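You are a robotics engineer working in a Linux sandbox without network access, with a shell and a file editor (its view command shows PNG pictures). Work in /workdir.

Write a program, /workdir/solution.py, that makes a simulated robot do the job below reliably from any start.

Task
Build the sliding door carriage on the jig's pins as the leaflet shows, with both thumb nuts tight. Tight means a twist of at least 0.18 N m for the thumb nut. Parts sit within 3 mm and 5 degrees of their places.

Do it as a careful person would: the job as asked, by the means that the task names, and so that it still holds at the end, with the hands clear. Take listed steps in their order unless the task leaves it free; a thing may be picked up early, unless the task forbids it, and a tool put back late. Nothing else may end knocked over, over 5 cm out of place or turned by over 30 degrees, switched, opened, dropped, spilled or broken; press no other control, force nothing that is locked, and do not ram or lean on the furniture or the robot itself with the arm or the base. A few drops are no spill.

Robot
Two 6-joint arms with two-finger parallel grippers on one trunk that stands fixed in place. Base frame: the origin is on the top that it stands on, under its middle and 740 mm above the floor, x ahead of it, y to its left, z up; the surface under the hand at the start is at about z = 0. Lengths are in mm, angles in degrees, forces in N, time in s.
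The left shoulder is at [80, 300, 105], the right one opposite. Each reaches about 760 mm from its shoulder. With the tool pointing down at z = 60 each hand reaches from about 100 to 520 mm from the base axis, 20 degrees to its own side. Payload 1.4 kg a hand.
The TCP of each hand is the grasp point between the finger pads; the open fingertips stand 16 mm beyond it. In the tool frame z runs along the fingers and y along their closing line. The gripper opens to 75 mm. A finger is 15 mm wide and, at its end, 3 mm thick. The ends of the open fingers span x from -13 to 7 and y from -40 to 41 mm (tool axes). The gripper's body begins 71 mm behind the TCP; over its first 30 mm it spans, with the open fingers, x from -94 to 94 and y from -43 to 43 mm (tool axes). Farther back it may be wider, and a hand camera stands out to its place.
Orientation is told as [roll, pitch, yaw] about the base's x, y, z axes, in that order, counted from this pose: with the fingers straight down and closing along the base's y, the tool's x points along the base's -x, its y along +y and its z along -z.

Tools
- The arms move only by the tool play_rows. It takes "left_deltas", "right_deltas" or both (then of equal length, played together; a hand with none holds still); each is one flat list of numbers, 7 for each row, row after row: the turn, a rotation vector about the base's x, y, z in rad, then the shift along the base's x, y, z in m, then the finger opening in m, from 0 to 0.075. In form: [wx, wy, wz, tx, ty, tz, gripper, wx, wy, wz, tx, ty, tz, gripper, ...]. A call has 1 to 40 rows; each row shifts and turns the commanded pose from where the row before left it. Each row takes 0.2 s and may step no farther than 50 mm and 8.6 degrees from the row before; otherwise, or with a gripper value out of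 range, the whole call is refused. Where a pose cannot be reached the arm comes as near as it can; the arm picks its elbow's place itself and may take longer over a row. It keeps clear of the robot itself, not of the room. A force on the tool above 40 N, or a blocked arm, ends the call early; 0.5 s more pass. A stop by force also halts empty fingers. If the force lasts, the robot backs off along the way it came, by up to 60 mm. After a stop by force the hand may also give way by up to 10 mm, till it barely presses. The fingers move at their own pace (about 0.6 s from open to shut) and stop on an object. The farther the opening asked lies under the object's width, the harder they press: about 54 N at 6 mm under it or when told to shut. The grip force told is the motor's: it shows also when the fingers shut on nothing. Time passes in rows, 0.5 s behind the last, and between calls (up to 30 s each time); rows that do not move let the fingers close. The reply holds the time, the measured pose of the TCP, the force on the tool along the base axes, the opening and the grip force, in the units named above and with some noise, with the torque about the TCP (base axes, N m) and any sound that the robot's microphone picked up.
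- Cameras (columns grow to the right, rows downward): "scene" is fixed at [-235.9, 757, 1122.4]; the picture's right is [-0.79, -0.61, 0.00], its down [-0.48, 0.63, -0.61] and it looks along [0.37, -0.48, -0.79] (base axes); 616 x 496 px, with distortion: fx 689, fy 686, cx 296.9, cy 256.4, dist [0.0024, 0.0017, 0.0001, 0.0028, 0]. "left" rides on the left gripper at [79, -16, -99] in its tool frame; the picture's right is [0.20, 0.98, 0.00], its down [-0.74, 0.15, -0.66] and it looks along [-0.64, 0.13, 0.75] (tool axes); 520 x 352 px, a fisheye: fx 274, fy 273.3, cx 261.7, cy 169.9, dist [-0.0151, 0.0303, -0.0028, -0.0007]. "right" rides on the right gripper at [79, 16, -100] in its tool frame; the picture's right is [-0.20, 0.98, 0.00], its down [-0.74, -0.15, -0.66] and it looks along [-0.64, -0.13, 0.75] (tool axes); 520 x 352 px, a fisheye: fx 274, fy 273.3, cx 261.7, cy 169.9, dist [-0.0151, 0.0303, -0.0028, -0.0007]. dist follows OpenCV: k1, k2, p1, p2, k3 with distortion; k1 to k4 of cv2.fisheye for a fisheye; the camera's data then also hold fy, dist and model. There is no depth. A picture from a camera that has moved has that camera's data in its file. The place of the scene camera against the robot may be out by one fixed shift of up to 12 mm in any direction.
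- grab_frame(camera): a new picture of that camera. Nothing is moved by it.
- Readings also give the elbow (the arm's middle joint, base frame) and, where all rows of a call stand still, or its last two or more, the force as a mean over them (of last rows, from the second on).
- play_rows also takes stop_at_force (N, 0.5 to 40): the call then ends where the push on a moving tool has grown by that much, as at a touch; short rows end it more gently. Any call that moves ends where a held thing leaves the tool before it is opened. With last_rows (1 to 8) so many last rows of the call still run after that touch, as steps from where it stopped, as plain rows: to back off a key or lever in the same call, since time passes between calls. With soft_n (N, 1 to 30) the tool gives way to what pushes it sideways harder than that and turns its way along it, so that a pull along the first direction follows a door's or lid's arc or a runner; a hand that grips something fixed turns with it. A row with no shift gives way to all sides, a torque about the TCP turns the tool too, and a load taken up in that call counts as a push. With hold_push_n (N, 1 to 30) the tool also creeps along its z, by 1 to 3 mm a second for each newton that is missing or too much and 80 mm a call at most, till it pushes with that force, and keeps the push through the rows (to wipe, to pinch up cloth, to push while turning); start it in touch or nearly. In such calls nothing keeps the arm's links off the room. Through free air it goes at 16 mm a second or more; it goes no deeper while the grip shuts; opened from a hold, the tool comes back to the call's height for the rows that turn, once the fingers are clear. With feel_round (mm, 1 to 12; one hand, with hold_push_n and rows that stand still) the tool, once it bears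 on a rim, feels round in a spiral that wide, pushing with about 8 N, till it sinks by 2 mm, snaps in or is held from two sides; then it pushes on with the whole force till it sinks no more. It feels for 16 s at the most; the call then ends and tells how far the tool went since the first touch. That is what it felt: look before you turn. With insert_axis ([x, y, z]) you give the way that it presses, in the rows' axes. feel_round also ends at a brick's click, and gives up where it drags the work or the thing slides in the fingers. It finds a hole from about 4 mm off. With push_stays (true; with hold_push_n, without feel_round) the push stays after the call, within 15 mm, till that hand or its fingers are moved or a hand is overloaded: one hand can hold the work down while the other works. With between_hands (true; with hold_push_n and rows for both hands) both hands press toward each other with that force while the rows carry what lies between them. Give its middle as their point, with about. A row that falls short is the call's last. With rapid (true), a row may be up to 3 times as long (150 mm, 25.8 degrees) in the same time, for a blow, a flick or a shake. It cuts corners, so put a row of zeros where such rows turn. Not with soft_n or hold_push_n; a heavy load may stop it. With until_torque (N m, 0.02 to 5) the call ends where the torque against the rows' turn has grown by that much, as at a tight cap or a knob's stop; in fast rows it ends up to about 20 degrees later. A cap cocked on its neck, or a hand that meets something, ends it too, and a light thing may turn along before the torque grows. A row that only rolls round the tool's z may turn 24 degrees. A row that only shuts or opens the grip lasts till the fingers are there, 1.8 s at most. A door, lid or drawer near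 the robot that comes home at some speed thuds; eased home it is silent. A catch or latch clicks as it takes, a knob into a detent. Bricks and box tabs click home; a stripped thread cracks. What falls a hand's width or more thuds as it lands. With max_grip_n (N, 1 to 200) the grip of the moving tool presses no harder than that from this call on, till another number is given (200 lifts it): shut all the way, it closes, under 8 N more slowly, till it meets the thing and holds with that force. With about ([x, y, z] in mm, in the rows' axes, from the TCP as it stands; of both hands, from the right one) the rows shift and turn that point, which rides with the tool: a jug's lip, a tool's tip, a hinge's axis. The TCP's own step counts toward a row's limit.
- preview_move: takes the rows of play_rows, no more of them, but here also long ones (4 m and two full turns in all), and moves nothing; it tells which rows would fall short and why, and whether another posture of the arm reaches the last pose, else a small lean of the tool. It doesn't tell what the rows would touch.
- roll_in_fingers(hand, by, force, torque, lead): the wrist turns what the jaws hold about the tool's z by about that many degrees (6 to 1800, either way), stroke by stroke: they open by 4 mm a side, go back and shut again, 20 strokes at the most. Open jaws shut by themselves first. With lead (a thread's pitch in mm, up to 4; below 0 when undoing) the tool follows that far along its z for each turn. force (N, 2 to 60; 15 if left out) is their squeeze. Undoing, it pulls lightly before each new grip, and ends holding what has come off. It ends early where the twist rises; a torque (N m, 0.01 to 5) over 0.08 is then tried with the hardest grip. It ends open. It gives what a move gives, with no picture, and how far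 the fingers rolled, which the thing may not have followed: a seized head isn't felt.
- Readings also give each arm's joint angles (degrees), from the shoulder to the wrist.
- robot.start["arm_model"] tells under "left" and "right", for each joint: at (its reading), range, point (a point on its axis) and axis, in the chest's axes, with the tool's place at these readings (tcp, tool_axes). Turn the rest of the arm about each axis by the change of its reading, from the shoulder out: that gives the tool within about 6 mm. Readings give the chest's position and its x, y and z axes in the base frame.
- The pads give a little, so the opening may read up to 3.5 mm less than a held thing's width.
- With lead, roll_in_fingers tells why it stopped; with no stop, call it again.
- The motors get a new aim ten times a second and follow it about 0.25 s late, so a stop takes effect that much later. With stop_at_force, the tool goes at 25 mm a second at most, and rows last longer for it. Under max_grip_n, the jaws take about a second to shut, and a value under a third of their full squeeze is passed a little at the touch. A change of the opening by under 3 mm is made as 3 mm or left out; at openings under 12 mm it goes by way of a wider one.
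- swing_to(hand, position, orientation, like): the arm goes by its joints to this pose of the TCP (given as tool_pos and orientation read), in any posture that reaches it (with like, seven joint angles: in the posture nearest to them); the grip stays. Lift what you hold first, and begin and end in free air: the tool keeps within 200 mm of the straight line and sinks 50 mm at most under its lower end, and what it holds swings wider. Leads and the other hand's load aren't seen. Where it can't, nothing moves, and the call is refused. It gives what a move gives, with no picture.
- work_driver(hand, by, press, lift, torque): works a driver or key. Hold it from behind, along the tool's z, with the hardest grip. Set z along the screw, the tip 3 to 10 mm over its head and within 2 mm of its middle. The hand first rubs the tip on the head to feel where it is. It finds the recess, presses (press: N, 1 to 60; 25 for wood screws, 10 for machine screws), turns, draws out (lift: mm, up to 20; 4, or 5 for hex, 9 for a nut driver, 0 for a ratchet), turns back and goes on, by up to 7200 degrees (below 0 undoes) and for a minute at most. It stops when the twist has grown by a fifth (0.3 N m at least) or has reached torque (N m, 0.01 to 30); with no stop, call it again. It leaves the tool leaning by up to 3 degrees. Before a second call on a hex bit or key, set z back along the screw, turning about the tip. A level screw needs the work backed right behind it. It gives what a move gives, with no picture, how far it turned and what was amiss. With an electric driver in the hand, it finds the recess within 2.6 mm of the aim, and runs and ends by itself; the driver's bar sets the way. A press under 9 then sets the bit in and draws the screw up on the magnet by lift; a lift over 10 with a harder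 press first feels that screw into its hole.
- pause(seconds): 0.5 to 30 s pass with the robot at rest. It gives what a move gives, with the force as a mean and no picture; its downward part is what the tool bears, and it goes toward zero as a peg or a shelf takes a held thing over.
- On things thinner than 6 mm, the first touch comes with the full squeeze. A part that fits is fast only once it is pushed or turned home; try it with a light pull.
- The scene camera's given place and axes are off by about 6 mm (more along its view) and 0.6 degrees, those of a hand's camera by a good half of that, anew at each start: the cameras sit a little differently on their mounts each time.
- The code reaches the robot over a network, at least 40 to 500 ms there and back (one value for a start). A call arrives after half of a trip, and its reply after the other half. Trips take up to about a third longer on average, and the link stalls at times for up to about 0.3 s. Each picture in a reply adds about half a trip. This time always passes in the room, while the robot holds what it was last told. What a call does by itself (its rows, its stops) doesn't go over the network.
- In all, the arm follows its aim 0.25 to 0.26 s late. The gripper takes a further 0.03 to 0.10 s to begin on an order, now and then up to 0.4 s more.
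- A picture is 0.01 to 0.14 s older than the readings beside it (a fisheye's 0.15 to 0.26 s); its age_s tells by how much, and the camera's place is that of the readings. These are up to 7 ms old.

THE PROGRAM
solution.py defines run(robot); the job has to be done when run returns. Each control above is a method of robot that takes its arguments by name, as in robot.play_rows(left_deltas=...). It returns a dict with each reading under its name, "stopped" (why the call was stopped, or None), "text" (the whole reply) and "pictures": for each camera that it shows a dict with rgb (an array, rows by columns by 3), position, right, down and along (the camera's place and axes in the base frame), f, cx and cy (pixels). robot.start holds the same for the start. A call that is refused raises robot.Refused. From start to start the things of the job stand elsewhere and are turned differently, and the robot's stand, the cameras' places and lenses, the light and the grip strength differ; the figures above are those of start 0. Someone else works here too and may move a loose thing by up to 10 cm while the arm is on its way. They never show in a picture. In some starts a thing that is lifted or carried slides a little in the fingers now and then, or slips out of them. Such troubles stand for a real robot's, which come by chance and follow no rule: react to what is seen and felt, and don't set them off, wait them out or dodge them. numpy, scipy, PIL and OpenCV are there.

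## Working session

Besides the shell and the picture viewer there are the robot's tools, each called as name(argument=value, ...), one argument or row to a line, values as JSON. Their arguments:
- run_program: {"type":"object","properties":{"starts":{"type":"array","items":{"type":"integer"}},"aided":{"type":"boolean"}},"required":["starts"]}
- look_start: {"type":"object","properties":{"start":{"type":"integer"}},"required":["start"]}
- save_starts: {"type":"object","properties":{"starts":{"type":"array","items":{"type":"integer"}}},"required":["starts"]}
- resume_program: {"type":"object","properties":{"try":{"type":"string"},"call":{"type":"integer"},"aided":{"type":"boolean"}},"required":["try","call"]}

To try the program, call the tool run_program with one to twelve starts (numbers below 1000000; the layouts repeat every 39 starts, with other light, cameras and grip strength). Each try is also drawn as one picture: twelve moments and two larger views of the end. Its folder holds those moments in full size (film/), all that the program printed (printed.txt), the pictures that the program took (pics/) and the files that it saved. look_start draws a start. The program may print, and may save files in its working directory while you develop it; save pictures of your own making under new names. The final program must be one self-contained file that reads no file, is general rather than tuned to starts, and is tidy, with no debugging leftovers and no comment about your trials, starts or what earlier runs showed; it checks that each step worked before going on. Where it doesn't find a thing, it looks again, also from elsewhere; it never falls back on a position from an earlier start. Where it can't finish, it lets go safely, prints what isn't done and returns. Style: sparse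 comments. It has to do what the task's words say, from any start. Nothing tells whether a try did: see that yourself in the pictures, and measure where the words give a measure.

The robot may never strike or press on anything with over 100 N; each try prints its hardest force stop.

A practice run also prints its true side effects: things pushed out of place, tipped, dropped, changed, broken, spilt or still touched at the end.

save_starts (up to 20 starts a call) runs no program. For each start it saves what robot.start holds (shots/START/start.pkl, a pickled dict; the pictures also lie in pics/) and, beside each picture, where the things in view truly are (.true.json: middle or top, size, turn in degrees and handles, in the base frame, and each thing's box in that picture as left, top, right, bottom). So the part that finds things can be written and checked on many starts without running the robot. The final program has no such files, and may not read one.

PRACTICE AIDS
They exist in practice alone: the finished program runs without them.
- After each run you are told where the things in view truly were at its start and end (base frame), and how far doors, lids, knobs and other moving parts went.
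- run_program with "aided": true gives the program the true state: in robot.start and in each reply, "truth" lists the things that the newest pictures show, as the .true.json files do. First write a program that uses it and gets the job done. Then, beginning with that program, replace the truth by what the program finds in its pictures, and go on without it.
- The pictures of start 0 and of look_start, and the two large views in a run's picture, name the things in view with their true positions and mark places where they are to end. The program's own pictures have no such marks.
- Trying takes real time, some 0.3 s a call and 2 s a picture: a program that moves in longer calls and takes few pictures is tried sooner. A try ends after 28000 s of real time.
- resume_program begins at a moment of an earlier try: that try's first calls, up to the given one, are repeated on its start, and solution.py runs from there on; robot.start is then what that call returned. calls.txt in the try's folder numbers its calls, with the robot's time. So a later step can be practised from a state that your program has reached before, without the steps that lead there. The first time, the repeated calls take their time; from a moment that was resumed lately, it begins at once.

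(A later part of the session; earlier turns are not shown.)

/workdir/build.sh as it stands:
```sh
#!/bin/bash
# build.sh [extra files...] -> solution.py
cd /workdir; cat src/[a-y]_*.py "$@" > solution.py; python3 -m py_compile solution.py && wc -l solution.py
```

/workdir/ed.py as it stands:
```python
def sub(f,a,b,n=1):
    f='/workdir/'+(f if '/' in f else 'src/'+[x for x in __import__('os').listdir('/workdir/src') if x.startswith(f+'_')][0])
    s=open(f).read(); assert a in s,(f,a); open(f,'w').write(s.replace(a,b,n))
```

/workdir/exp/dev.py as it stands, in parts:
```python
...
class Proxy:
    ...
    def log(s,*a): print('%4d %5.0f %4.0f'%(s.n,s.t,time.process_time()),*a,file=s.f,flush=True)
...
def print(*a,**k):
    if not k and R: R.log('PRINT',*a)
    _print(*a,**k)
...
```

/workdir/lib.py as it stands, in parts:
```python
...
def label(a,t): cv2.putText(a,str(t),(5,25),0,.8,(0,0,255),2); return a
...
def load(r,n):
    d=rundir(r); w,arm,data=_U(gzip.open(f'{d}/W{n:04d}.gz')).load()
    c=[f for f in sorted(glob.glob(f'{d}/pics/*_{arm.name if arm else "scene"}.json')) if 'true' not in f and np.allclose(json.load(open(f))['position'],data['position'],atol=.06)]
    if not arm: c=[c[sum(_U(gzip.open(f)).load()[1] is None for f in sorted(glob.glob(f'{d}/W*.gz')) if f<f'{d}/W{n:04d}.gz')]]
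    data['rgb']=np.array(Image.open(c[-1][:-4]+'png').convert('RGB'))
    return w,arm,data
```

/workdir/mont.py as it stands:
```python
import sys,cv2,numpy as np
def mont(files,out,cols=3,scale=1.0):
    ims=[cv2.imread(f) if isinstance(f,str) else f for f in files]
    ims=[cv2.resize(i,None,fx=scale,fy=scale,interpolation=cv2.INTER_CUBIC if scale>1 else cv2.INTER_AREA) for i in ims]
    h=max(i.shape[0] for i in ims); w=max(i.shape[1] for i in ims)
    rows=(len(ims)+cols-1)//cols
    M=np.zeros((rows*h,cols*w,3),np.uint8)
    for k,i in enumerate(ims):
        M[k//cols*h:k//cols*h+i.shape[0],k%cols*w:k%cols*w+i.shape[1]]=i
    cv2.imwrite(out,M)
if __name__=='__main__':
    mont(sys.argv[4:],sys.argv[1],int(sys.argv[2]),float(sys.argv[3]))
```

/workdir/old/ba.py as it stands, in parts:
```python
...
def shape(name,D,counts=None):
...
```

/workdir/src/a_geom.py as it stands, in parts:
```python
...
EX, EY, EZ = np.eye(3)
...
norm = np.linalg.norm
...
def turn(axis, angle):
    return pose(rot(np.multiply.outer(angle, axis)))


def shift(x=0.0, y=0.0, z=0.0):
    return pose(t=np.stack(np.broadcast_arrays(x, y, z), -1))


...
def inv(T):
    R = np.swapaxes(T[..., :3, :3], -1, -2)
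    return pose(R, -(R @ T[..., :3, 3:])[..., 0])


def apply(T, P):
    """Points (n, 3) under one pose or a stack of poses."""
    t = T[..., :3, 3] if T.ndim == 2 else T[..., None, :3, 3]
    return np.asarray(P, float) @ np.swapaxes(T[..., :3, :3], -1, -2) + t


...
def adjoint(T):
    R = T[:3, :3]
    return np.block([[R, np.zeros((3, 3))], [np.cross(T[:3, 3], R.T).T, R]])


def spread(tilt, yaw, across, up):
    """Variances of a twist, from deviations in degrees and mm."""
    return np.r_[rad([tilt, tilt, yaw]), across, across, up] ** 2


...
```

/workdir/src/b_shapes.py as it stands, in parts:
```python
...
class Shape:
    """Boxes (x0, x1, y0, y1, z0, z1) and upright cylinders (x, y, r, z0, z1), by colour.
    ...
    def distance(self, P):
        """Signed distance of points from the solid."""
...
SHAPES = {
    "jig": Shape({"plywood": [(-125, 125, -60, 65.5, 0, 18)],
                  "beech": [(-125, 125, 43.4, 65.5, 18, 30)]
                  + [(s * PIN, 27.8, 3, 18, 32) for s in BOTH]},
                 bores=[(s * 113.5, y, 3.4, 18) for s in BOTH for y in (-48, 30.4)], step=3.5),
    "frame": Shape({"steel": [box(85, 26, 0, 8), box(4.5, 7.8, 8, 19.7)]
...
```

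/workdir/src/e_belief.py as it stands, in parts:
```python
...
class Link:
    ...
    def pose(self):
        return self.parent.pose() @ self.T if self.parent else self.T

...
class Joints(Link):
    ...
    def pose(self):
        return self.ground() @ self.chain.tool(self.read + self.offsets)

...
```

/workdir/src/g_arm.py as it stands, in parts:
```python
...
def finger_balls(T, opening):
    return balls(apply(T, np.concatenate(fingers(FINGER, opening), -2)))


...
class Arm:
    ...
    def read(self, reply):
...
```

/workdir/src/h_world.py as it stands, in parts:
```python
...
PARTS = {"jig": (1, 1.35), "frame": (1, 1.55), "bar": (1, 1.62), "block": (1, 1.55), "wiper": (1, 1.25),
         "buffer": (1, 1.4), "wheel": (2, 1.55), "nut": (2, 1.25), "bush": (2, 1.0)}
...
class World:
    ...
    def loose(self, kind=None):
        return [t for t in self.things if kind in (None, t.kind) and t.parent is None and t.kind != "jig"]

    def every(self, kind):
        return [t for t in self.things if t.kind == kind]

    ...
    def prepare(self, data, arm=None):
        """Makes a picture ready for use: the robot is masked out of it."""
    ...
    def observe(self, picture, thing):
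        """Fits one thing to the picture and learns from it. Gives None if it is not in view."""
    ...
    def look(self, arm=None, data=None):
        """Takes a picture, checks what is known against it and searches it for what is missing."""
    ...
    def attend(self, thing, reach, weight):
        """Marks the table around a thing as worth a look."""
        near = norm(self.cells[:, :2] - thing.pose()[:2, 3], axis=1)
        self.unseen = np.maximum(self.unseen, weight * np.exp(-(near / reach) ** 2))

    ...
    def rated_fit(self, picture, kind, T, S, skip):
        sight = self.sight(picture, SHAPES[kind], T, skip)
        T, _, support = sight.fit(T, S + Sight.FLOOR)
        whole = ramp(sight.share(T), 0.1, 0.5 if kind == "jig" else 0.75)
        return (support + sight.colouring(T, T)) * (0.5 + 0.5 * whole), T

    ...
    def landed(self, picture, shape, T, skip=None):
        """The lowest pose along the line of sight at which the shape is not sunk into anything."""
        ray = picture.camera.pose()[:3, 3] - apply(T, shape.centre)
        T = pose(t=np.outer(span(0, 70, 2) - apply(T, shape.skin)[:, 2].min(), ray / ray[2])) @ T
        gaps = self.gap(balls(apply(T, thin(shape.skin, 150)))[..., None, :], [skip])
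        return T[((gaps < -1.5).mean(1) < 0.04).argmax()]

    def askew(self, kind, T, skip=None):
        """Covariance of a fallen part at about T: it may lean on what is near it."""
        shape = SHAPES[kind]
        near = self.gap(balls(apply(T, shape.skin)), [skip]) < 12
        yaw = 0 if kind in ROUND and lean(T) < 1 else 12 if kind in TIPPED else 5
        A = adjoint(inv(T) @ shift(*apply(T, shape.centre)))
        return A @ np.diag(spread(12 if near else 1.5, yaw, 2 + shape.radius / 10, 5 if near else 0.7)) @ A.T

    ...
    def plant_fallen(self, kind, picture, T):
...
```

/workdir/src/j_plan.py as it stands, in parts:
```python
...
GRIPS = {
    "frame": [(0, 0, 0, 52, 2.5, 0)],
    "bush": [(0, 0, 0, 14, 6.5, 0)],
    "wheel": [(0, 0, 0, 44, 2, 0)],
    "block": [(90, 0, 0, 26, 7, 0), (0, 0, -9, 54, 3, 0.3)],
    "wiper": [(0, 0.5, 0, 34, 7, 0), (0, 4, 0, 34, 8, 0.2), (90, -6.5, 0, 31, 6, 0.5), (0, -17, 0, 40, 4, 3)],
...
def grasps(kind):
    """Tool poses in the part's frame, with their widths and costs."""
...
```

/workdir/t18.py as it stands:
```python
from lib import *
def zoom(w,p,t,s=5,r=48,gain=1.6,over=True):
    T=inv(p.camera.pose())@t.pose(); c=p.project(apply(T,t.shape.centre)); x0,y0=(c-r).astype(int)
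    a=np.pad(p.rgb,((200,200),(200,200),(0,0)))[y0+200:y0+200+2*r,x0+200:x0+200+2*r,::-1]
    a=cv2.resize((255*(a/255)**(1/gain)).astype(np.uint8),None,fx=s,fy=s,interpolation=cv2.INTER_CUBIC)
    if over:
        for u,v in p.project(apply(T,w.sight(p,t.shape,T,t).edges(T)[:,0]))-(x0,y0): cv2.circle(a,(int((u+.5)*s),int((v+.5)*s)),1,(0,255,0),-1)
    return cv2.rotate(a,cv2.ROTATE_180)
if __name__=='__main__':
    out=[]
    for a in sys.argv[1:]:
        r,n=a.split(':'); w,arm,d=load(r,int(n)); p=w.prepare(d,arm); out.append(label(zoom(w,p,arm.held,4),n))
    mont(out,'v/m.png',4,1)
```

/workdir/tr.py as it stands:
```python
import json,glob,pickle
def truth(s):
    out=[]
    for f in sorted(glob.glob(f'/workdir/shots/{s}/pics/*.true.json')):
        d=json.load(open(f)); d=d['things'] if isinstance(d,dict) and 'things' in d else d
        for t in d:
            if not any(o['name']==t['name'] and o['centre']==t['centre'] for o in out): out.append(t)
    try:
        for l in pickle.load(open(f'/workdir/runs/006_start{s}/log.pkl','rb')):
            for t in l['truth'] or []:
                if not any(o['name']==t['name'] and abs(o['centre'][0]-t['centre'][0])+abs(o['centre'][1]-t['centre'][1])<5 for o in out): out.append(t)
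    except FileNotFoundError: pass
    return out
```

View /workdir/v/m.png

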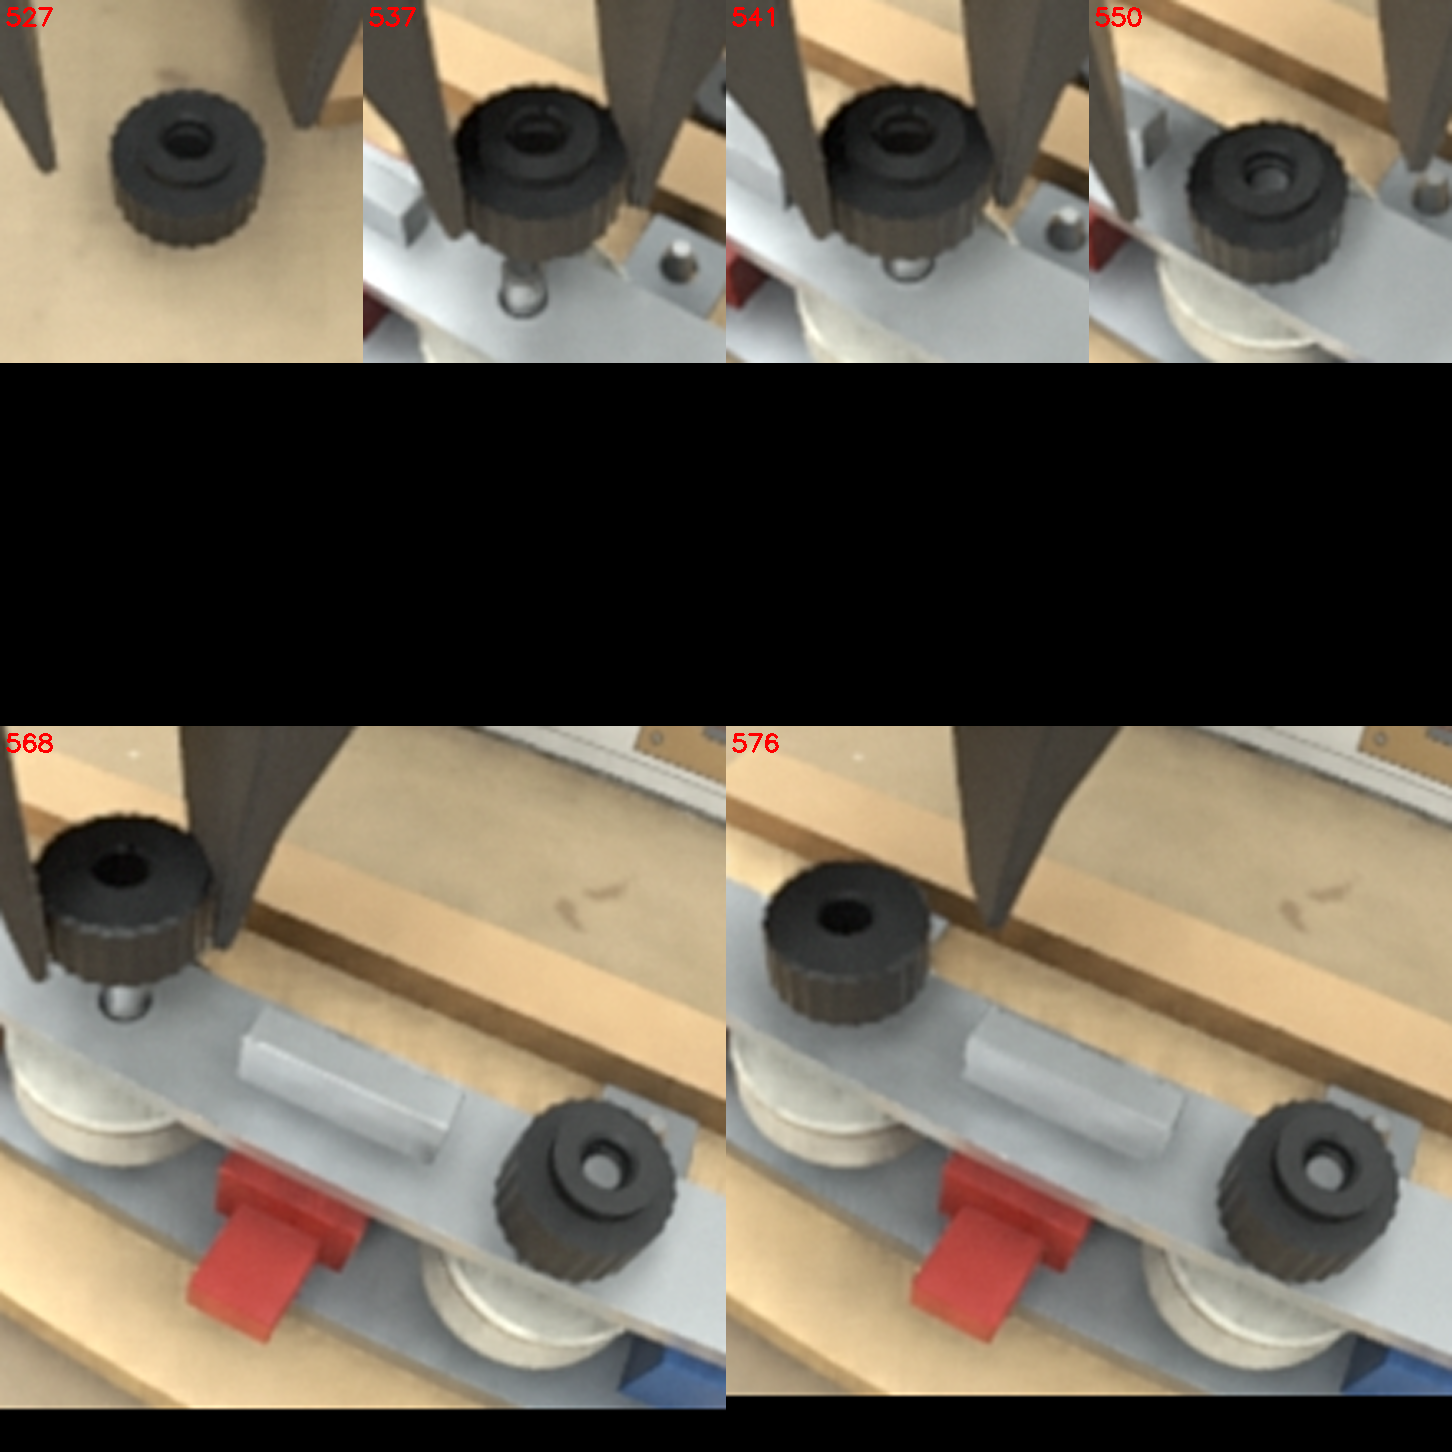

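```bash
cd /workdir; export OMP_NUM_THREADS=1 OPENBLAS_NUM_THREADS=1; cat > t32.py <<'E'
from lib import *
def nutshape(r,h,top=16.1,b=4.55): return Shape({"black": [(0, 0, 13.9, h, top), (0, 0, r, 0, h)]}, bores=[(0, 0, b, top)], step=1.5)
cases=[('016_start5',524,1),('016_start5',527,1),('016_start5',552,1),('016_start5',568,0)]
for r,n,i in cases[:2]:
    w,arm,d=load(r,n); p=w.prepare(d,arm); t=min(w.every('nut'),key=lambda t:norm(t.pose()[:2,3]-arm.pose()[:2,3]))
    for k in w.every('jig')+[t]: w.observe(p,k)
    for rr in (7,7.5,8,8.5,9):
      o=[]
      for h in (3.5,4,4.7,5.3):
        SHAPES['nut']=sh=nutshape(rr,h); res=[]
        for F in (np.eye(4),shift(z=16.1)@turn(EY,np.pi)):
            T=t.pose()@F; S=w.askew('nut',T,t); res.append(w.rated_fit(p,'nut',inv(p.camera.pose())@T,S,t)[0])
        o.append('h%.1f %.2f/%.2f'%(h,*res))
      print(n,rr,*o)
E
python3 t32.py
```

```text
524 7 h3.5 1.38/1.55 h4.0 1.40/1.55 h4.7 1.49/1.52 h5.3 1.61/1.53
524 7.5 h3.5 1.38/1.55 h4.0 1.40/1.54 h4.7 1.49/1.51 h5.3 1.61/1.50
524 8 h3.5 1.38/1.52 h4.0 1.40/1.53 h4.7 1.49/1.49 h5.3 1.61/1.49
524 8.5 h3.5 1.38/1.60 h4.0 1.40/1.64 h4.7 1.49/1.63 h5.3 1.61/1.60
524 9 h3.5 1.38/1.63 h4.0 1.39/1.63 h4.7 1.50/1.61 h5.3 1.61/1.63
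527 7 h3.5 1.30/1.50 h4.0 1.34/1.49 h4.7 1.45/1.44 h5.3 1.61/1.44
527 7.5 h3.5 1.29/1.44 h4.0 1.34/1.44 h4.7 1.44/1.40 h5.3 1.62/1.37
527 8 h3.5 1.29/1.42 h4.0 1.33/1.51 h4.7 1.45/1.44 h5.3 1.62/1.40
527 8.5 h3.5 1.29/1.50 h4.0 1.34/1.57 h4.7 1.45/1.50 h5.3 1.62/1.46
527 9 h3.5 1.30/1.55 h4.0 1.33/1.54 h4.7 1.44/1.50 h5.3 1.63/1.45
```

```bash
cd /workdir; export OMP_NUM_THREADS=1 OPENBLAS_NUM_THREADS=1; cat > t32.py <<'E'
from t18 import *
def nutshape(r,h,top=16.1,b=4.55,R=13.9): return Shape({"black": [(0, 0, R, h, top), (0, 0, r, 0, h)]}, bores=[(0, 0, b, top)], step=1.5)
out=[]
for r,n,i,par in [('016_start5',527,None,(9,4)),('016_start5',568,0,(9,4)),('016_start5',554,None,(9,4))]:
  try: w,arm,d=load(r,n)
  except FileNotFoundError: w,arm,d=load(r,n+1)
  p=w.prepare(d,arm); t=min(w.every('nut'),key=lambda t:norm(t.pose()[:2,3]-arm.pose()[:2,3])) if i is None else [t for t in w.every('nut') if t is not arm.held][0]
  for k in w.every('jig')+[t]: w.observe(p,k)
  T0=t.pose()
  for F in (np.eye(4),shift(z=16.1)@turn(EY,np.pi)):
    SHAPES['nut']=t.shape=nutshape(*par)
    T=T0@F; A=adjoint(inv(T)@shift(*apply(T,t.shape.centre))); S=A@np.diag(spread(.5,0,4,3))@A.T
    rating,T=w.rated_fit(p,'nut',inv(p.camera.pose())@T,S,t); t.parent=None; t.T=p.camera.pose()@T
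    out.append(label(zoom(w,p,t,6,38,1.8),'%.2f z%.1f'%(rating,apply(t.T,t.shape.centre)[2])))
mont(out[::2]+out[1::2],'v/m.png',3,1)
E
python3 t32.py
```

```text
(no output)
```

View /workdir/v/m.png

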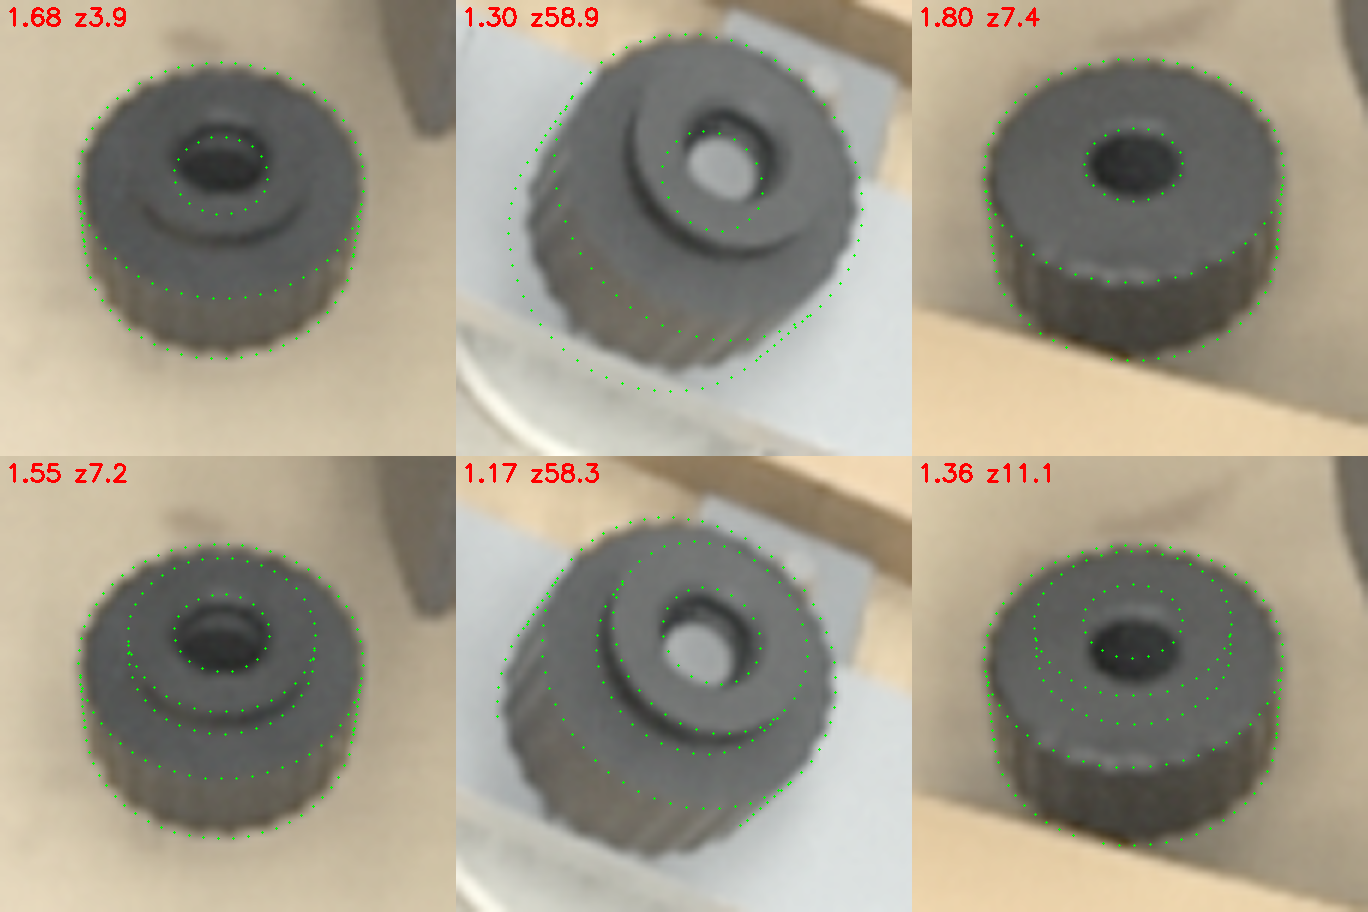

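```bash
cd /workdir; export OMP_NUM_THREADS=1 OPENBLAS_NUM_THREADS=1; cat > t33.py <<'E'
from lib import *
import re
def nutshape(r,h,top=16.1,b=4.55,R=13.9): return Shape({"black": [(0, 0, R, h, top), (0, 0, r, 0, h)]}, bores=[(0, 0, b, top),(0,0,b,0)][:1], step=1.5)
SH=[nutshape(7,4.7),nutshape(8.8,4.7),nutshape(8.8,4.2)]
for d in sorted(glob.glob('runs/01[56]_start*/log.txt')):
    L=open(d).read().split('\n'); r=d.split('/')[1]
    for i,l in enumerate(L):
        if ' plan nut' in l:
            nxt=[m for m in L[i+1:i+6] if ' look ' in m]
            if not nxt: continue
            n=int(nxt[0].split()[0])
            try: w,arm,dd=load(r,n)
            except Exception: continue
            if not arm or not w.loose('nut'): continue
            p=w.prepare(dd,arm); t=min(w.loose('nut'),key=lambda t:norm(t.pose()[:2,3]-arm.pose()[:2,3]))
            for k in w.every('jig')+[t]: ok=w.observe(p,k)
            if not ok: continue
            o=[]
            for sh in SH:
                SHAPES['nut']=sh; res=[]
                for F in (np.eye(4),shift(z=16.1)@turn(EY,np.pi)):
                    T=w.landed(p,sh,t.pose()@F,t); res.append(w.rated_fit(p,'nut',inv(p.camera.pose())@T,w.askew('nut',T,t),t)[0])
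                o.append('%.2f %+.2f'%(res[0],res[0]-res[1]))
            SHAPES['nut']=SH[0]
            print(r[:3]+r[9:],n,*o,sep=' | ')
E
python3 t33.py | paste - - 
```

```text
0150 | 394 | 1.82 +0.43 | 1.82 +0.49 | 1.82 +0.42	0150 | 396 | 1.85 +0.56 | 1.85 +0.65 | 1.84 +0.62
0150 | 435 | 1.72 +0.36 | 1.72 +0.44 | 1.73 +0.35	0150 | 437 | 1.84 +0.63 | 1.84 +0.67 | 1.84 +0.58
0150 | 450 | 1.66 +0.32 | 1.66 +0.30 | 1.66 +0.32	0150 | 452 | 1.78 +0.43 | 1.78 +0.45 | 1.79 +0.46
0159 | 452 | 1.66 +0.34 | 1.66 +0.41 | 1.68 +0.36	0159 | 455 | 1.80 +0.46 | 1.80 +0.57 | 1.80 +0.46
0159 | 489 | 1.70 +0.39 | 1.70 +0.45 | 1.72 +0.40	0159 | 491 | 1.81 +0.59 | 1.81 +0.63 | 1.80 +0.52
01610 | 369 | 1.69 +0.44 | 1.69 +0.47 | 1.67 +0.42	01610 | 371 | 1.74 +0.57 | 1.76 +0.63 | 1.75 +0.55
01610 | 398 | 1.77 +0.34 | 1.77 +0.43 | 1.76 +0.40	01610 | 400 | 1.70 +0.32 | 1.70 +0.49 | 1.69 +0.50
0165 | 505 | 1.71 +0.37 | 1.71 +0.42 | 1.71 +0.37	0165 | 507 | 1.79 +0.54 | 1.79 +0.61 | 1.79 +0.46
0165 | 524 | 1.48 -0.04 | 1.48 -0.15 | 1.39 -0.26	0165 | 527 | 1.44 -0.00 | 1.44 -0.08 | 1.37 -0.17
0165 | 552 | 1.82 +0.34 | 1.82 +0.41 | 1.81 +0.39	0165 | 554 | 1.78 +0.54 | 1.78 +0.59 | 1.80 +0.56
0167 | 409 | 1.66 +0.42 | 1.66 +0.46 | 1.65 +0.42	0167 | 411 | 1.62 +0.53 | 1.62 +0.58 | 1.62 +0.55
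0167 | 434 | 1.70 +0.38 | 1.70 +0.46 | 1.70 +0.42	0167 | 436 | 1.77 +0.49 | 1.78 +0.59 | 1.80 +0.53
```

```bash
cd /workdir; export OMP_NUM_THREADS=1 OPENBLAS_NUM_THREADS=1; cat > e1.py <<'E'
from ed import sub
sub('b','[(0, 0, 13.9, 4.7, 16.1), (0, 0, 7, 0, 4.7)]','[(0, 0, 13.9, 4.6, 16.1), (0, 0, 8.8, 0, 4.6)]')
sub('b','''ROUND = ("bush", "wheel", "nut")
''','''ROUND = ("bush", "wheel", "nut")
TWO_FACED = ("wiper", "buffer")
''')
sub('h','''                fits.append((rating - 0.08 * bool(roll or pitch), T))''','''                fits.append((rating + (0.1 if pitch > 3 else -0.08 * bool(roll or pitch)), T))''')
sub('h','''        if rating > PARTS[kind][1] - 0.1:
            self.plant_fallen(kind, picture, T)
''','''        if rating > max(PARTS[kind][1] - 0.1, 1.1):
            self.plant_fallen(kind, picture, T)
        elif rating > max(PARTS[kind][1] - 0.35, 0.95):
            self.attend(picture.camera.pose() @ T, 40, 8)
''')
sub('h','''    def attend(self, thing, reach, weight):
        """Marks the table around a thing as worth a look."""
        near = norm(self.cells[:, :2] - thing.pose()[:2, 3], axis=1)
''','''    def attend(self, T, reach, weight):
        """Marks the table around a place as worth a look."""
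        near = norm(self.cells[:, :2] - T[:2, 3], axis=1)
''')
sub('h','self.attend(thing, 110,','self.attend(thing.pose(), 110,')
sub('h','self.attend(thing, 30, 12)','self.attend(thing.pose(), 30, 12)')
sub('k','''            if agreement[2] > 0.9 and''','''            if upright(kind, inv(T) @ best) > 0.9 and''')
sub('k','''            agreement = np.diag(inv(T) @ best)
''','')
sub('k','(agreement[0] > 0.5 or','((inv(T) @ best)[0, 0] > 0.5 or')
sub('j','''def symmetries(kind):''','''def upright(kind, T):
    """The cosine of a part's tilt; some parts are the same either way up."""
    return abs(T[2, 2]) if kind in TWO_FACED else T[2, 2]


def symmetries(kind):''')
sub('j','''np.clip([T[2, 2], thing.pose()[2, 2]], -1, 1)''','''np.clip([upright(thing.kind, T), upright(thing.kind, thing.pose())], -1, 1)''')
sub('j','''        things = [t for t in self.loose(kind) if t.fallen and t.sure] or self.loose(kind)
''','''        things = self.loose(kind)
''')
sub('j','''1.5 * (not thing.sure)''','''1.5 * (not thing.sure) - 2 * thing.fallen''')
sub('j','''    return [np.array(column) for column in zip(*rows)]


def round_grasps''','''    G, widths, costs = (np.array(column) for column in zip(*rows))
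    return G, widths, costs + 3 * (SHAPES[kind].distance(finger_balls(G, widths + 2)[..., :3]).min(1) < 0)


def round_grasps''')
sub('g','''        self.width = reply[self.name + "_gripper_width"]
''','''        self.width, self.clock = reply[self.name + "_gripper_width"], reply["time"]
''')
sub('k','''        for _ in range(8):
            try:
                return action(*arguments)
''','''        for _ in range(8):
            if max(arm.clock for arm in self.arms) > PATIENCE:
                break
            try:
                return action(*arguments)
''')
sub('k','''TIGHT = 0.33
''','''TIGHT = 0.33
PATIENCE = 4000
''')
E
python3 e1.py; python3 - <<'E'
from lib import *
for k in GRIPS:
    G,w,c=grasps(k); d=SHAPES[k].distance(finger_balls(G, w + 2)[..., :3]).min(1)
    print(k,''.join('x' if v<0 else '.' for v in d))
E
grep -n "fallen" src/j_plan.py
```

```text
frame ....................
bush ..........
wheel ..........
block ........................................
wiper ..........xx..................x.................................................
buffer ........................................
bar ....................
nut ..........
102:                cost += 0.6 * self.screened(arm, thing.pose() @ turned, thing) + 1.5 * (not thing.sure) - 2 * thing.fallen
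```

```bash
cd /workdir; export OMP_NUM_THREADS=1 OPENBLAS_NUM_THREADS=1; cat > e1.py <<'E'
from ed import sub
sub('j',''' - 2 * thing.fallen''','')
sub('j','''key=lambda c: c.cost)''','''key=lambda c: c.cost - 10 * (c.thing.fallen and c.thing.sure))''')
E
python3 e1.py; python3 t15.py 3 | cut -c1-200; ./build.sh exp/dev.py; python3 -c "import solution"
```

```text
3 6s relay frame r t8 c3.0; frame l t0 c1.9; bush l t0 c1.6; bush r t8 c1.7; wheel l t0 c1.6; wheel r t8 c1.7; block r t16 c2.6; wiper l t0 c1.7; buffer l t23 c2.5; bar l t16 c2.1; nut l t0 c1.7; nut 
2106 solution.py
```

run_program(
  starts=[12,13,14,18,25,27,37,38],
)

```text
start 12: the program ran to its end; ended at 1300 s after 691 calls; force stops 0; side effects: none; picture: runs/020_start12/film.png
truly, at the start (base frame, mm): carriage frame middle [338.0, 451.0, 28.0], turned -180.0 degrees; axle bush middle [302.0, 281.0, 10.0], turned 123.0 degrees; grooved door wheel middle [281.0, 91.0, 8.0], turned -137.0 degrees; axle bush middle [362.0, -159.0, 10.0], turned 109.0 degrees; grooved door wheel middle [445.0, -258.0, 8.0], turned -95.0 degrees; anti-jump block middle [220.0, -215.0, 9.0], turned -133.0 degrees; end buffer middle [210.0, 93.0, 9.0], turned -29.0 degrees; track wiper middle [571.0, 415.0, 9.0], turned 1.0 degrees; cover bar middle [172.0, -52.0, 9.0], turned -180.0 degrees; thumb nut middle [435.0, 325.0, 8.0], turned -145.0 degrees; thumb nut middle [477.0, 10.0, 8.0], turned -6.0 degrees; leaflet middle [656.0, 81.0, 133.0], turned -89.0 degrees
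truly, at the end (base frame, mm): carriage frame middle [382.0, 71.0, 40.0], turned -90.0 degrees; grooved door wheel middle [369.0, 27.0, 36.0], turned -152.0 degrees; grooved door wheel middle [371.0, 114.0, 36.0], turned -51.0 degrees; anti-jump block middle [361.0, 71.0, 35.0], turned -90.0 degrees; end buffer middle [370.0, -15.0, 35.0], turned -91.0 degrees; track wiper middle [371.0, 154.0, 35.0], turned -91.0 degrees; cover bar middle [370.0, 71.0, 53.0], turned 89.0 degrees; thumb nut middle [370.0, 114.0, 58.0], turned 152.0 degrees; thumb nut middle [370.0, 28.0, 58.0], turned 176.0 degrees

start 13: the program ran to its end; ended at 1024 s after 470 calls; force stops 0; side effects: none; picture: runs/020_start13/film.png
truly, at the start (base frame, mm): carriage frame middle [280.0, 182.0, 22.0], turned 89.0 degrees; axle bush middle [516.0, 451.0, 10.0], turned 16.0 degrees; grooved door wheel middle [378.0, 229.0, 8.0], turned -122.0 degrees; axle bush middle [263.0, -328.0, 10.0], turned 119.0 degrees; grooved door wheel middle [595.0, -231.0, 8.0], turned 25.0 degrees; anti-jump block middle [359.0, -220.0, 9.0], turned 80.0 degrees; end buffer middle [519.0, -243.0, 9.0], turned -48.0 degrees; track wiper middle [466.0, 286.0, 9.0], turned -7.0 degrees; cover bar middle [216.0, -141.0, 9.0], turned 59.0 degrees; thumb nut middle [131.0, 136.0, 8.0], turned -132.0 degrees; thumb nut middle [495.0, 122.0, 8.0], turned 49.0 degrees; leaflet middle [664.0, 61.0, 133.0], turned -100.0 degrees
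truly, at the end (base frame, mm): carriage frame middle [280.0, 182.0, 22.0], turned 89.0 degrees; axle bush middle [516.0, 451.0, 10.0], turned 16.0 degrees; grooved door wheel middle [378.0, 229.0, 8.0], turned -122.0 degrees; axle bush middle [263.0, -328.0, 10.0], turned 119.0 degrees; grooved door wheel middle [595.0, -231.0, 8.0], turned 25.0 degrees; anti-jump block middle [359.0, -220.0, 9.0], turned 80.0 degrees; end buffer middle [519.0, -243.0, 9.0], turned -48.0 degrees; track wiper middle [466.0, 286.0, 9.0], turned -7.0 degrees; cover bar middle [216.0, -141.0, 9.0], turned 59.0 degrees; thumb nut middle [495.0, 122.0, 8.0], turned 49.0 degrees
Mishap while fitting the frame: it is not found within reach
Mishap while fitting the frame: it is not found within reach
Mishap while fitting the frame: it is not found within reach
Mishap while fitting the frame: it is not found within reach
Mishap while fitting the frame: it is not found within reach
Mishap while fitting the frame: it is not found within reach
Mishap while fitting the frame: it is not found within reach
Mishap while fitting the frame: it is not found within reach
Stopped (too many mishaps). Not done: fitting the frame, fitting the bush, fitting the wheel, fitting the block, fitting the wiper, fitting the buffer, fitting the bar, fitting the nut, tightening the nuts.

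start 14: the program ran to its end; ended at 1132 s after 706 calls; force stops 0; side effects: none; picture: runs/020_start14/film.png
truly, at the start (base frame, mm): carriage frame middle [188.0, 104.0, 22.0], turned 158.0 degrees; axle bush middle [158.0, -130.0, 10.0], turned -64.0 degrees; grooved door wheel middle [266.0, 387.0, 8.0], turned 25.0 degrees; axle bush middle [185.0, -483.0, 10.0], turned -32.0 degrees; grooved door wheel middle [383.0, -544.0, 8.0], turned -111.0 degrees; anti-jump block middle [256.0, -238.0, 9.0], turned -34.0 degrees; end buffer middle [243.0, -72.0, 9.0], turned -161.0 degrees; track wiper middle [433.0, 184.0, 9.0], turned 100.0 degrees; cover bar middle [415.0, -347.0, 9.0], turned 163.0 degrees; thumb nut middle [433.0, 66.0, 8.0], turned -28.0 degrees; thumb nut middle [328.0, -465.0, 8.0], turned -55.0 degrees; leaflet middle [607.0, -44.0, 133.0], turned -90.0 degrees; taped screw carton middle [700.0, 460.0, 30.0], turned -84.0 degrees
truly, at the end (base frame, mm): carriage frame middle [332.0, -79.0, 40.0], turned -90.0 degrees; grooved door wheel middle [320.0, -36.0, 36.0], turned -50.0 degrees; grooved door wheel middle [320.0, -122.0, 36.0], turned -37.0 degrees; anti-jump block middle [311.0, -79.0, 35.0], turned -90.0 degrees; end buffer middle [320.0, -165.0, 35.0], turned -90.0 degrees; track wiper middle [321.0, 4.0, 35.0], turned -91.0 degrees; cover bar middle [320.0, -79.0, 53.0], turned -91.0 degrees; thumb nut middle [320.0, -36.0, 58.0], turned 16.0 degrees; thumb nut middle [320.0, -122.0, 58.0], turned -28.0 degrees

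start 18: the program ran to its end; ended at 1215 s after 694 calls; force stops 0; side effects: none; picture: runs/020_start18/film.png
truly, at the start (base frame, mm): carriage frame middle [526.0, 520.0, 22.0], turned 168.0 degrees; axle bush middle [210.0, 352.0, 10.0], turned -136.0 degrees; grooved door wheel middle [295.0, 198.0, 8.0], turned -94.0 degrees; axle bush middle [308.0, 55.0, 10.0], turned 150.0 degrees; grooved door wheel middle [433.0, -217.0, 8.0], turned -6.0 degrees; anti-jump block middle [354.0, -137.0, 9.0], turned -75.0 degrees; end buffer middle [209.0, -168.0, 9.0], turned -178.0 degrees; track wiper middle [314.0, 333.0, 9.0], turned -62.0 degrees; cover bar middle [187.0, -32.0, 9.0], turned 47.0 degrees; thumb nut middle [226.0, 147.0, 8.0], turned 139.0 degrees; thumb nut middle [248.0, 278.0, 8.0], turned 15.0 degrees; leaflet middle [669.0, 217.0, 133.0], turned -100.0 degrees
truly, at the end (base frame, mm): carriage frame middle [382.0, 171.0, 40.0], turned -90.0 degrees; grooved door wheel middle [370.0, 127.0, 36.0], turned -138.0 degrees; grooved door wheel middle [370.0, 214.0, 36.0], turned 68.0 degrees; anti-jump block middle [361.0, 171.0, 35.0], turned -90.0 degrees; end buffer middle [369.0, 85.0, 35.0], turned -91.0 degrees; track wiper middle [371.0, 254.0, 35.0], turned -91.0 degrees; cover bar middle [370.0, 170.0, 53.0], turned 89.0 degrees; thumb nut middle [370.0, 128.0, 58.0], turned 123.0 degrees; thumb nut middle [370.0, 214.0, 58.0], turned 2.0 degrees

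start 25: the program ran to its end; ended at 1466 s after 813 calls; force stops 0; side effects: none; picture: runs/020_start25/film.png
truly, at the start (base frame, mm): carriage frame middle [201.0, -178.0, 22.0], turned -69.0 degrees; axle bush middle [234.0, 181.0, 10.0], turned -110.0 degrees; grooved door wheel middle [159.0, 142.0, 8.0], turned 169.0 degrees; axle bush middle [608.0, 88.0, 10.0], turned -179.0 degrees; grooved door wheel middle [653.0, -179.0, 8.0], turned 125.0 degrees; anti-jump block middle [509.0, 110.0, 9.0], turned -92.0 degrees; end buffer middle [378.0, -112.0, 9.0], turned -154.0 degrees; track wiper middle [-159.0, 45.0, 9.0], turned -131.0 degrees; cover bar middle [517.0, -54.0, 15.0], turned -142.0 degrees; thumb nut middle [138.0, 62.0, 8.0], turned -167.0 degrees; thumb nut middle [387.0, 2.0, 8.0], turned -54.0 degrees; leaflet middle [417.0, 358.0, 133.0], turned 1.0 degrees
truly, at the end (base frame, mm): carriage frame middle [330.0, 82.0, 40.0], turned 0.0 degrees; grooved door wheel middle [373.0, 69.0, 36.0], turned -148.0 degrees; grooved door wheel middle [288.0, 71.0, 36.0], turned 154.0 degrees; anti-jump block middle [330.0, 61.0, 35.0], turned -1.0 degrees; end buffer middle [416.0, 69.0, 35.0], turned 0.0 degrees; track wiper middle [246.0, 70.0, 35.0], turned 0.0 degrees; cover bar middle [330.0, 70.0, 53.0], turned 180.0 degrees; thumb nut middle [287.0, 70.0, 58.0], turned -165.0 degrees; thumb nut middle [373.0, 70.0, 58.0], turned -53.0 degrees; leaflet middle [417.0, 358.0, 133.0], turned 1.0 degrees
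Mishap while fitting the wiper: no clear way for the left arm
Mishap while fitting the wiper: no clear way for the right arm

start 27: the program ran to its end; ended at 687 s after 361 calls; force stops 0; side effects: none; picture: runs/020_start27/film.png
truly, at the start (base frame, mm): carriage frame middle [296.0, 492.0, 28.0], turned 90.0 degrees; axle bush middle [229.0, 207.0, 10.0], turned -105.0 degrees; grooved door wheel middle [449.0, 323.0, 8.0], turned 2.0 degrees; axle bush middle [488.0, 27.0, 10.0], turned -100.0 degrees; grooved door wheel middle [458.0, -145.0, 8.0], turned 64.0 degrees; anti-jump block middle [292.0, 17.0, 9.0], turned 20.0 degrees; end buffer middle [344.0, -384.0, 9.0], turned -62.0 degrees; track wiper middle [160.0, 296.0, 9.0], turned -122.0 degrees; cover bar middle [219.0, -378.0, 9.0], turned 118.0 degrees; thumb nut middle [471.0, 492.0, 8.0], turned -133.0 degrees; thumb nut middle [492.0, -322.0, 8.0], turned -150.0 degrees; leaflet middle [664.0, 129.0, 133.0], turned -102.0 degrees
truly, at the end (base frame, mm): carriage frame middle [382.0, 70.0, 40.0], turned -90.0 degrees; grooved door wheel middle [371.0, 112.0, 36.0], turned -44.0 degrees; grooved door wheel middle [369.0, 27.0, 36.0], turned 78.0 degrees; anti-jump block middle [361.0, 70.0, 35.0], turned -91.0 degrees; end buffer middle [344.0, -384.0, 9.0], turned -62.0 degrees; cover bar middle [219.0, -378.0, 9.0], turned 118.0 degrees; thumb nut middle [471.0, 492.0, 8.0], turned -133.0 degrees; thumb nut middle [492.0, -322.0, 8.0], turned -150.0 degrees
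Mishap while fitting the wiper: no clear way for the right arm
Mishap while fitting the wiper: no clear way for the right arm
Mishap while fitting the wiper: no clear way for the right arm
Mishap while fitting the wiper: no clear way for the left arm
Mishap while fitting the wiper: no clear way for the right arm
Mishap while fitting the wiper: it is not found within reach
Mishap while fitting the wiper: no clear way for the right arm
Mishap while fitting the wiper: no clear way for the right arm
Stopped (too many mishaps). Not done: fitting the wiper, fitting the buffer, fitting the bar, fitting the nut, tightening the nuts.

start 37: the program ran to its end; ended at 1088 s after 695 calls; force stops 0; side effects: none; picture: runs/020_start37/film.png
truly, at the start (base frame, mm): carriage frame middle [156.0, 611.0, 22.0], turned 43.0 degrees; axle bush middle [321.0, 428.0, 10.0], turned -67.0 degrees; grooved door wheel middle [410.0, 480.0, 8.0], turned 167.0 degrees; axle bush middle [147.0, 255.0, 10.0], turned 91.0 degrees; grooved door wheel middle [275.0, 91.0, 8.0], turned 47.0 degrees; anti-jump block middle [200.0, 62.0, 9.0], turned -157.0 degrees; end buffer middle [393.0, 123.0, 9.0], turned -94.0 degrees; track wiper middle [495.0, 573.0, 9.0], turned 4.0 degrees; cover bar middle [463.0, 34.0, 9.0], turned -95.0 degrees; thumb nut middle [247.0, 287.0, 8.0], turned 171.0 degrees; thumb nut middle [589.0, -1.0, 8.0], turned 45.0 degrees; leaflet middle [630.0, 314.0, 133.0], turned -89.0 degrees
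truly, at the end (base frame, mm): carriage frame middle [382.0, 270.0, 40.0], turned -90.0 degrees; grooved door wheel middle [369.0, 227.0, 36.0], turned 77.0 degrees; grooved door wheel middle [369.0, 313.0, 36.0], turned 151.0 degrees; anti-jump block middle [361.0, 270.0, 35.0], turned -90.0 degrees; track wiper middle [369.0, 353.0, 35.0], turned -90.0 degrees; cover bar middle [369.0, 270.0, 54.0], turned -90.0 degrees; thumb nut middle [370.0, 227.0, 65.0], turned -159.0 degrees; thumb nut middle [591.0, -2.0, 8.0], turned 48.0 degrees
Mishap while fitting the bar: the left arm was stopped: stopped in row 5 (left hand): the held thing left the tool; the commanded pose is now the measured one
Mishap while fitting the nut: it does not come into plain view
Mishap while fitting the nut: the grip missed
Mishap while fitting the nut: it does not come into plain view
Mishap while fitting the nut: it does not come into plain view
Mishap while fitting the nut: it does not come into plain view
Mishap while fitting the nut: it does not come into plain view
Mishap while fitting the nut: the grip missed
Mishap while fitting the nut: it does not come into plain view
Stopped (too many mishaps). Not done: fitting the nut, tightening the nuts.

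start 38: the program ran to its end; ended at 1466 s after 658 calls; force stops 0; side effects: none; picture: runs/020_start38/film.png
truly, at the start (base frame, mm): carriage frame middle [427.0, 87.0, 22.0], turned 101.0 degrees; axle bush middle [702.0, 125.0, 10.0], turned -135.0 degrees; grooved door wheel middle [761.0, -47.0, 8.0], turned -102.0 degrees; axle bush middle [212.0, -38.0, 10.0], turned -82.0 degrees; grooved door wheel middle [329.0, 87.0, 8.0], turned 21.0 degrees; anti-jump block middle [113.0, -128.0, 9.0], turned 45.0 degrees; end buffer middle [14.0, -92.0, 9.0], turned 179.0 degrees; track wiper middle [516.0, -185.0, 9.0], turned -133.0 degrees; cover bar middle [192.0, 178.0, 9.0], turned -11.0 degrees; thumb nut middle [564.0, -108.0, 8.0], turned -76.0 degrees; thumb nut middle [204.0, -229.0, 8.0], turned -109.0 degrees; leaflet middle [454.0, -364.0, 133.0], turned -177.0 degrees
truly, at the end (base frame, mm): carriage frame middle [370.0, -82.0, 40.0], turned -180.0 degrees; axle bush middle [702.0, 125.0, 10.0], turned -135.0 degrees; grooved door wheel middle [761.0, -47.0, 8.0], turned -102.0 degrees; axle bush middle [327.0, -70.0, 36.0], turned -96.0 degrees; grooved door wheel middle [329.0, 87.0, 8.0], turned 21.0 degrees; anti-jump block middle [113.0, -128.0, 9.0], turned 45.0 degrees; end buffer middle [14.0, -92.0, 9.0], turned 179.0 degrees; track wiper middle [516.0, -185.0, 9.0], turned -133.0 degrees; cover bar middle [192.0, 178.0, 9.0], turned -11.0 degrees; thumb nut middle [564.0, -108.0, 8.0], turned -76.0 degrees; thumb nut middle [204.0, -229.0, 8.0], turned -109.0 degrees; leaflet middle [454.0, -367.0, 133.0], turned -176.0 degrees
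Mishap while fitting the bush: it is not found within reach
Mishap while fitting the bush: it is not found within reach
Mishap while fitting the bush: it is not found within reach
Mishap while fitting the bush: it is not found within reach
Mishap while fitting the bush: it is not found within reach
Mishap while fitting the bush: it is not found within reach
Mishap while fitting the bush: it is not found within reach
Mishap while fitting the bush: it is not found within reach
Stopped (too many mishaps). Not done: fitting the bush, fitting the wheel, fitting the block, fitting the wiper, fitting the buffer, fitting the bar, fitting the nut, tightening the nuts.
```

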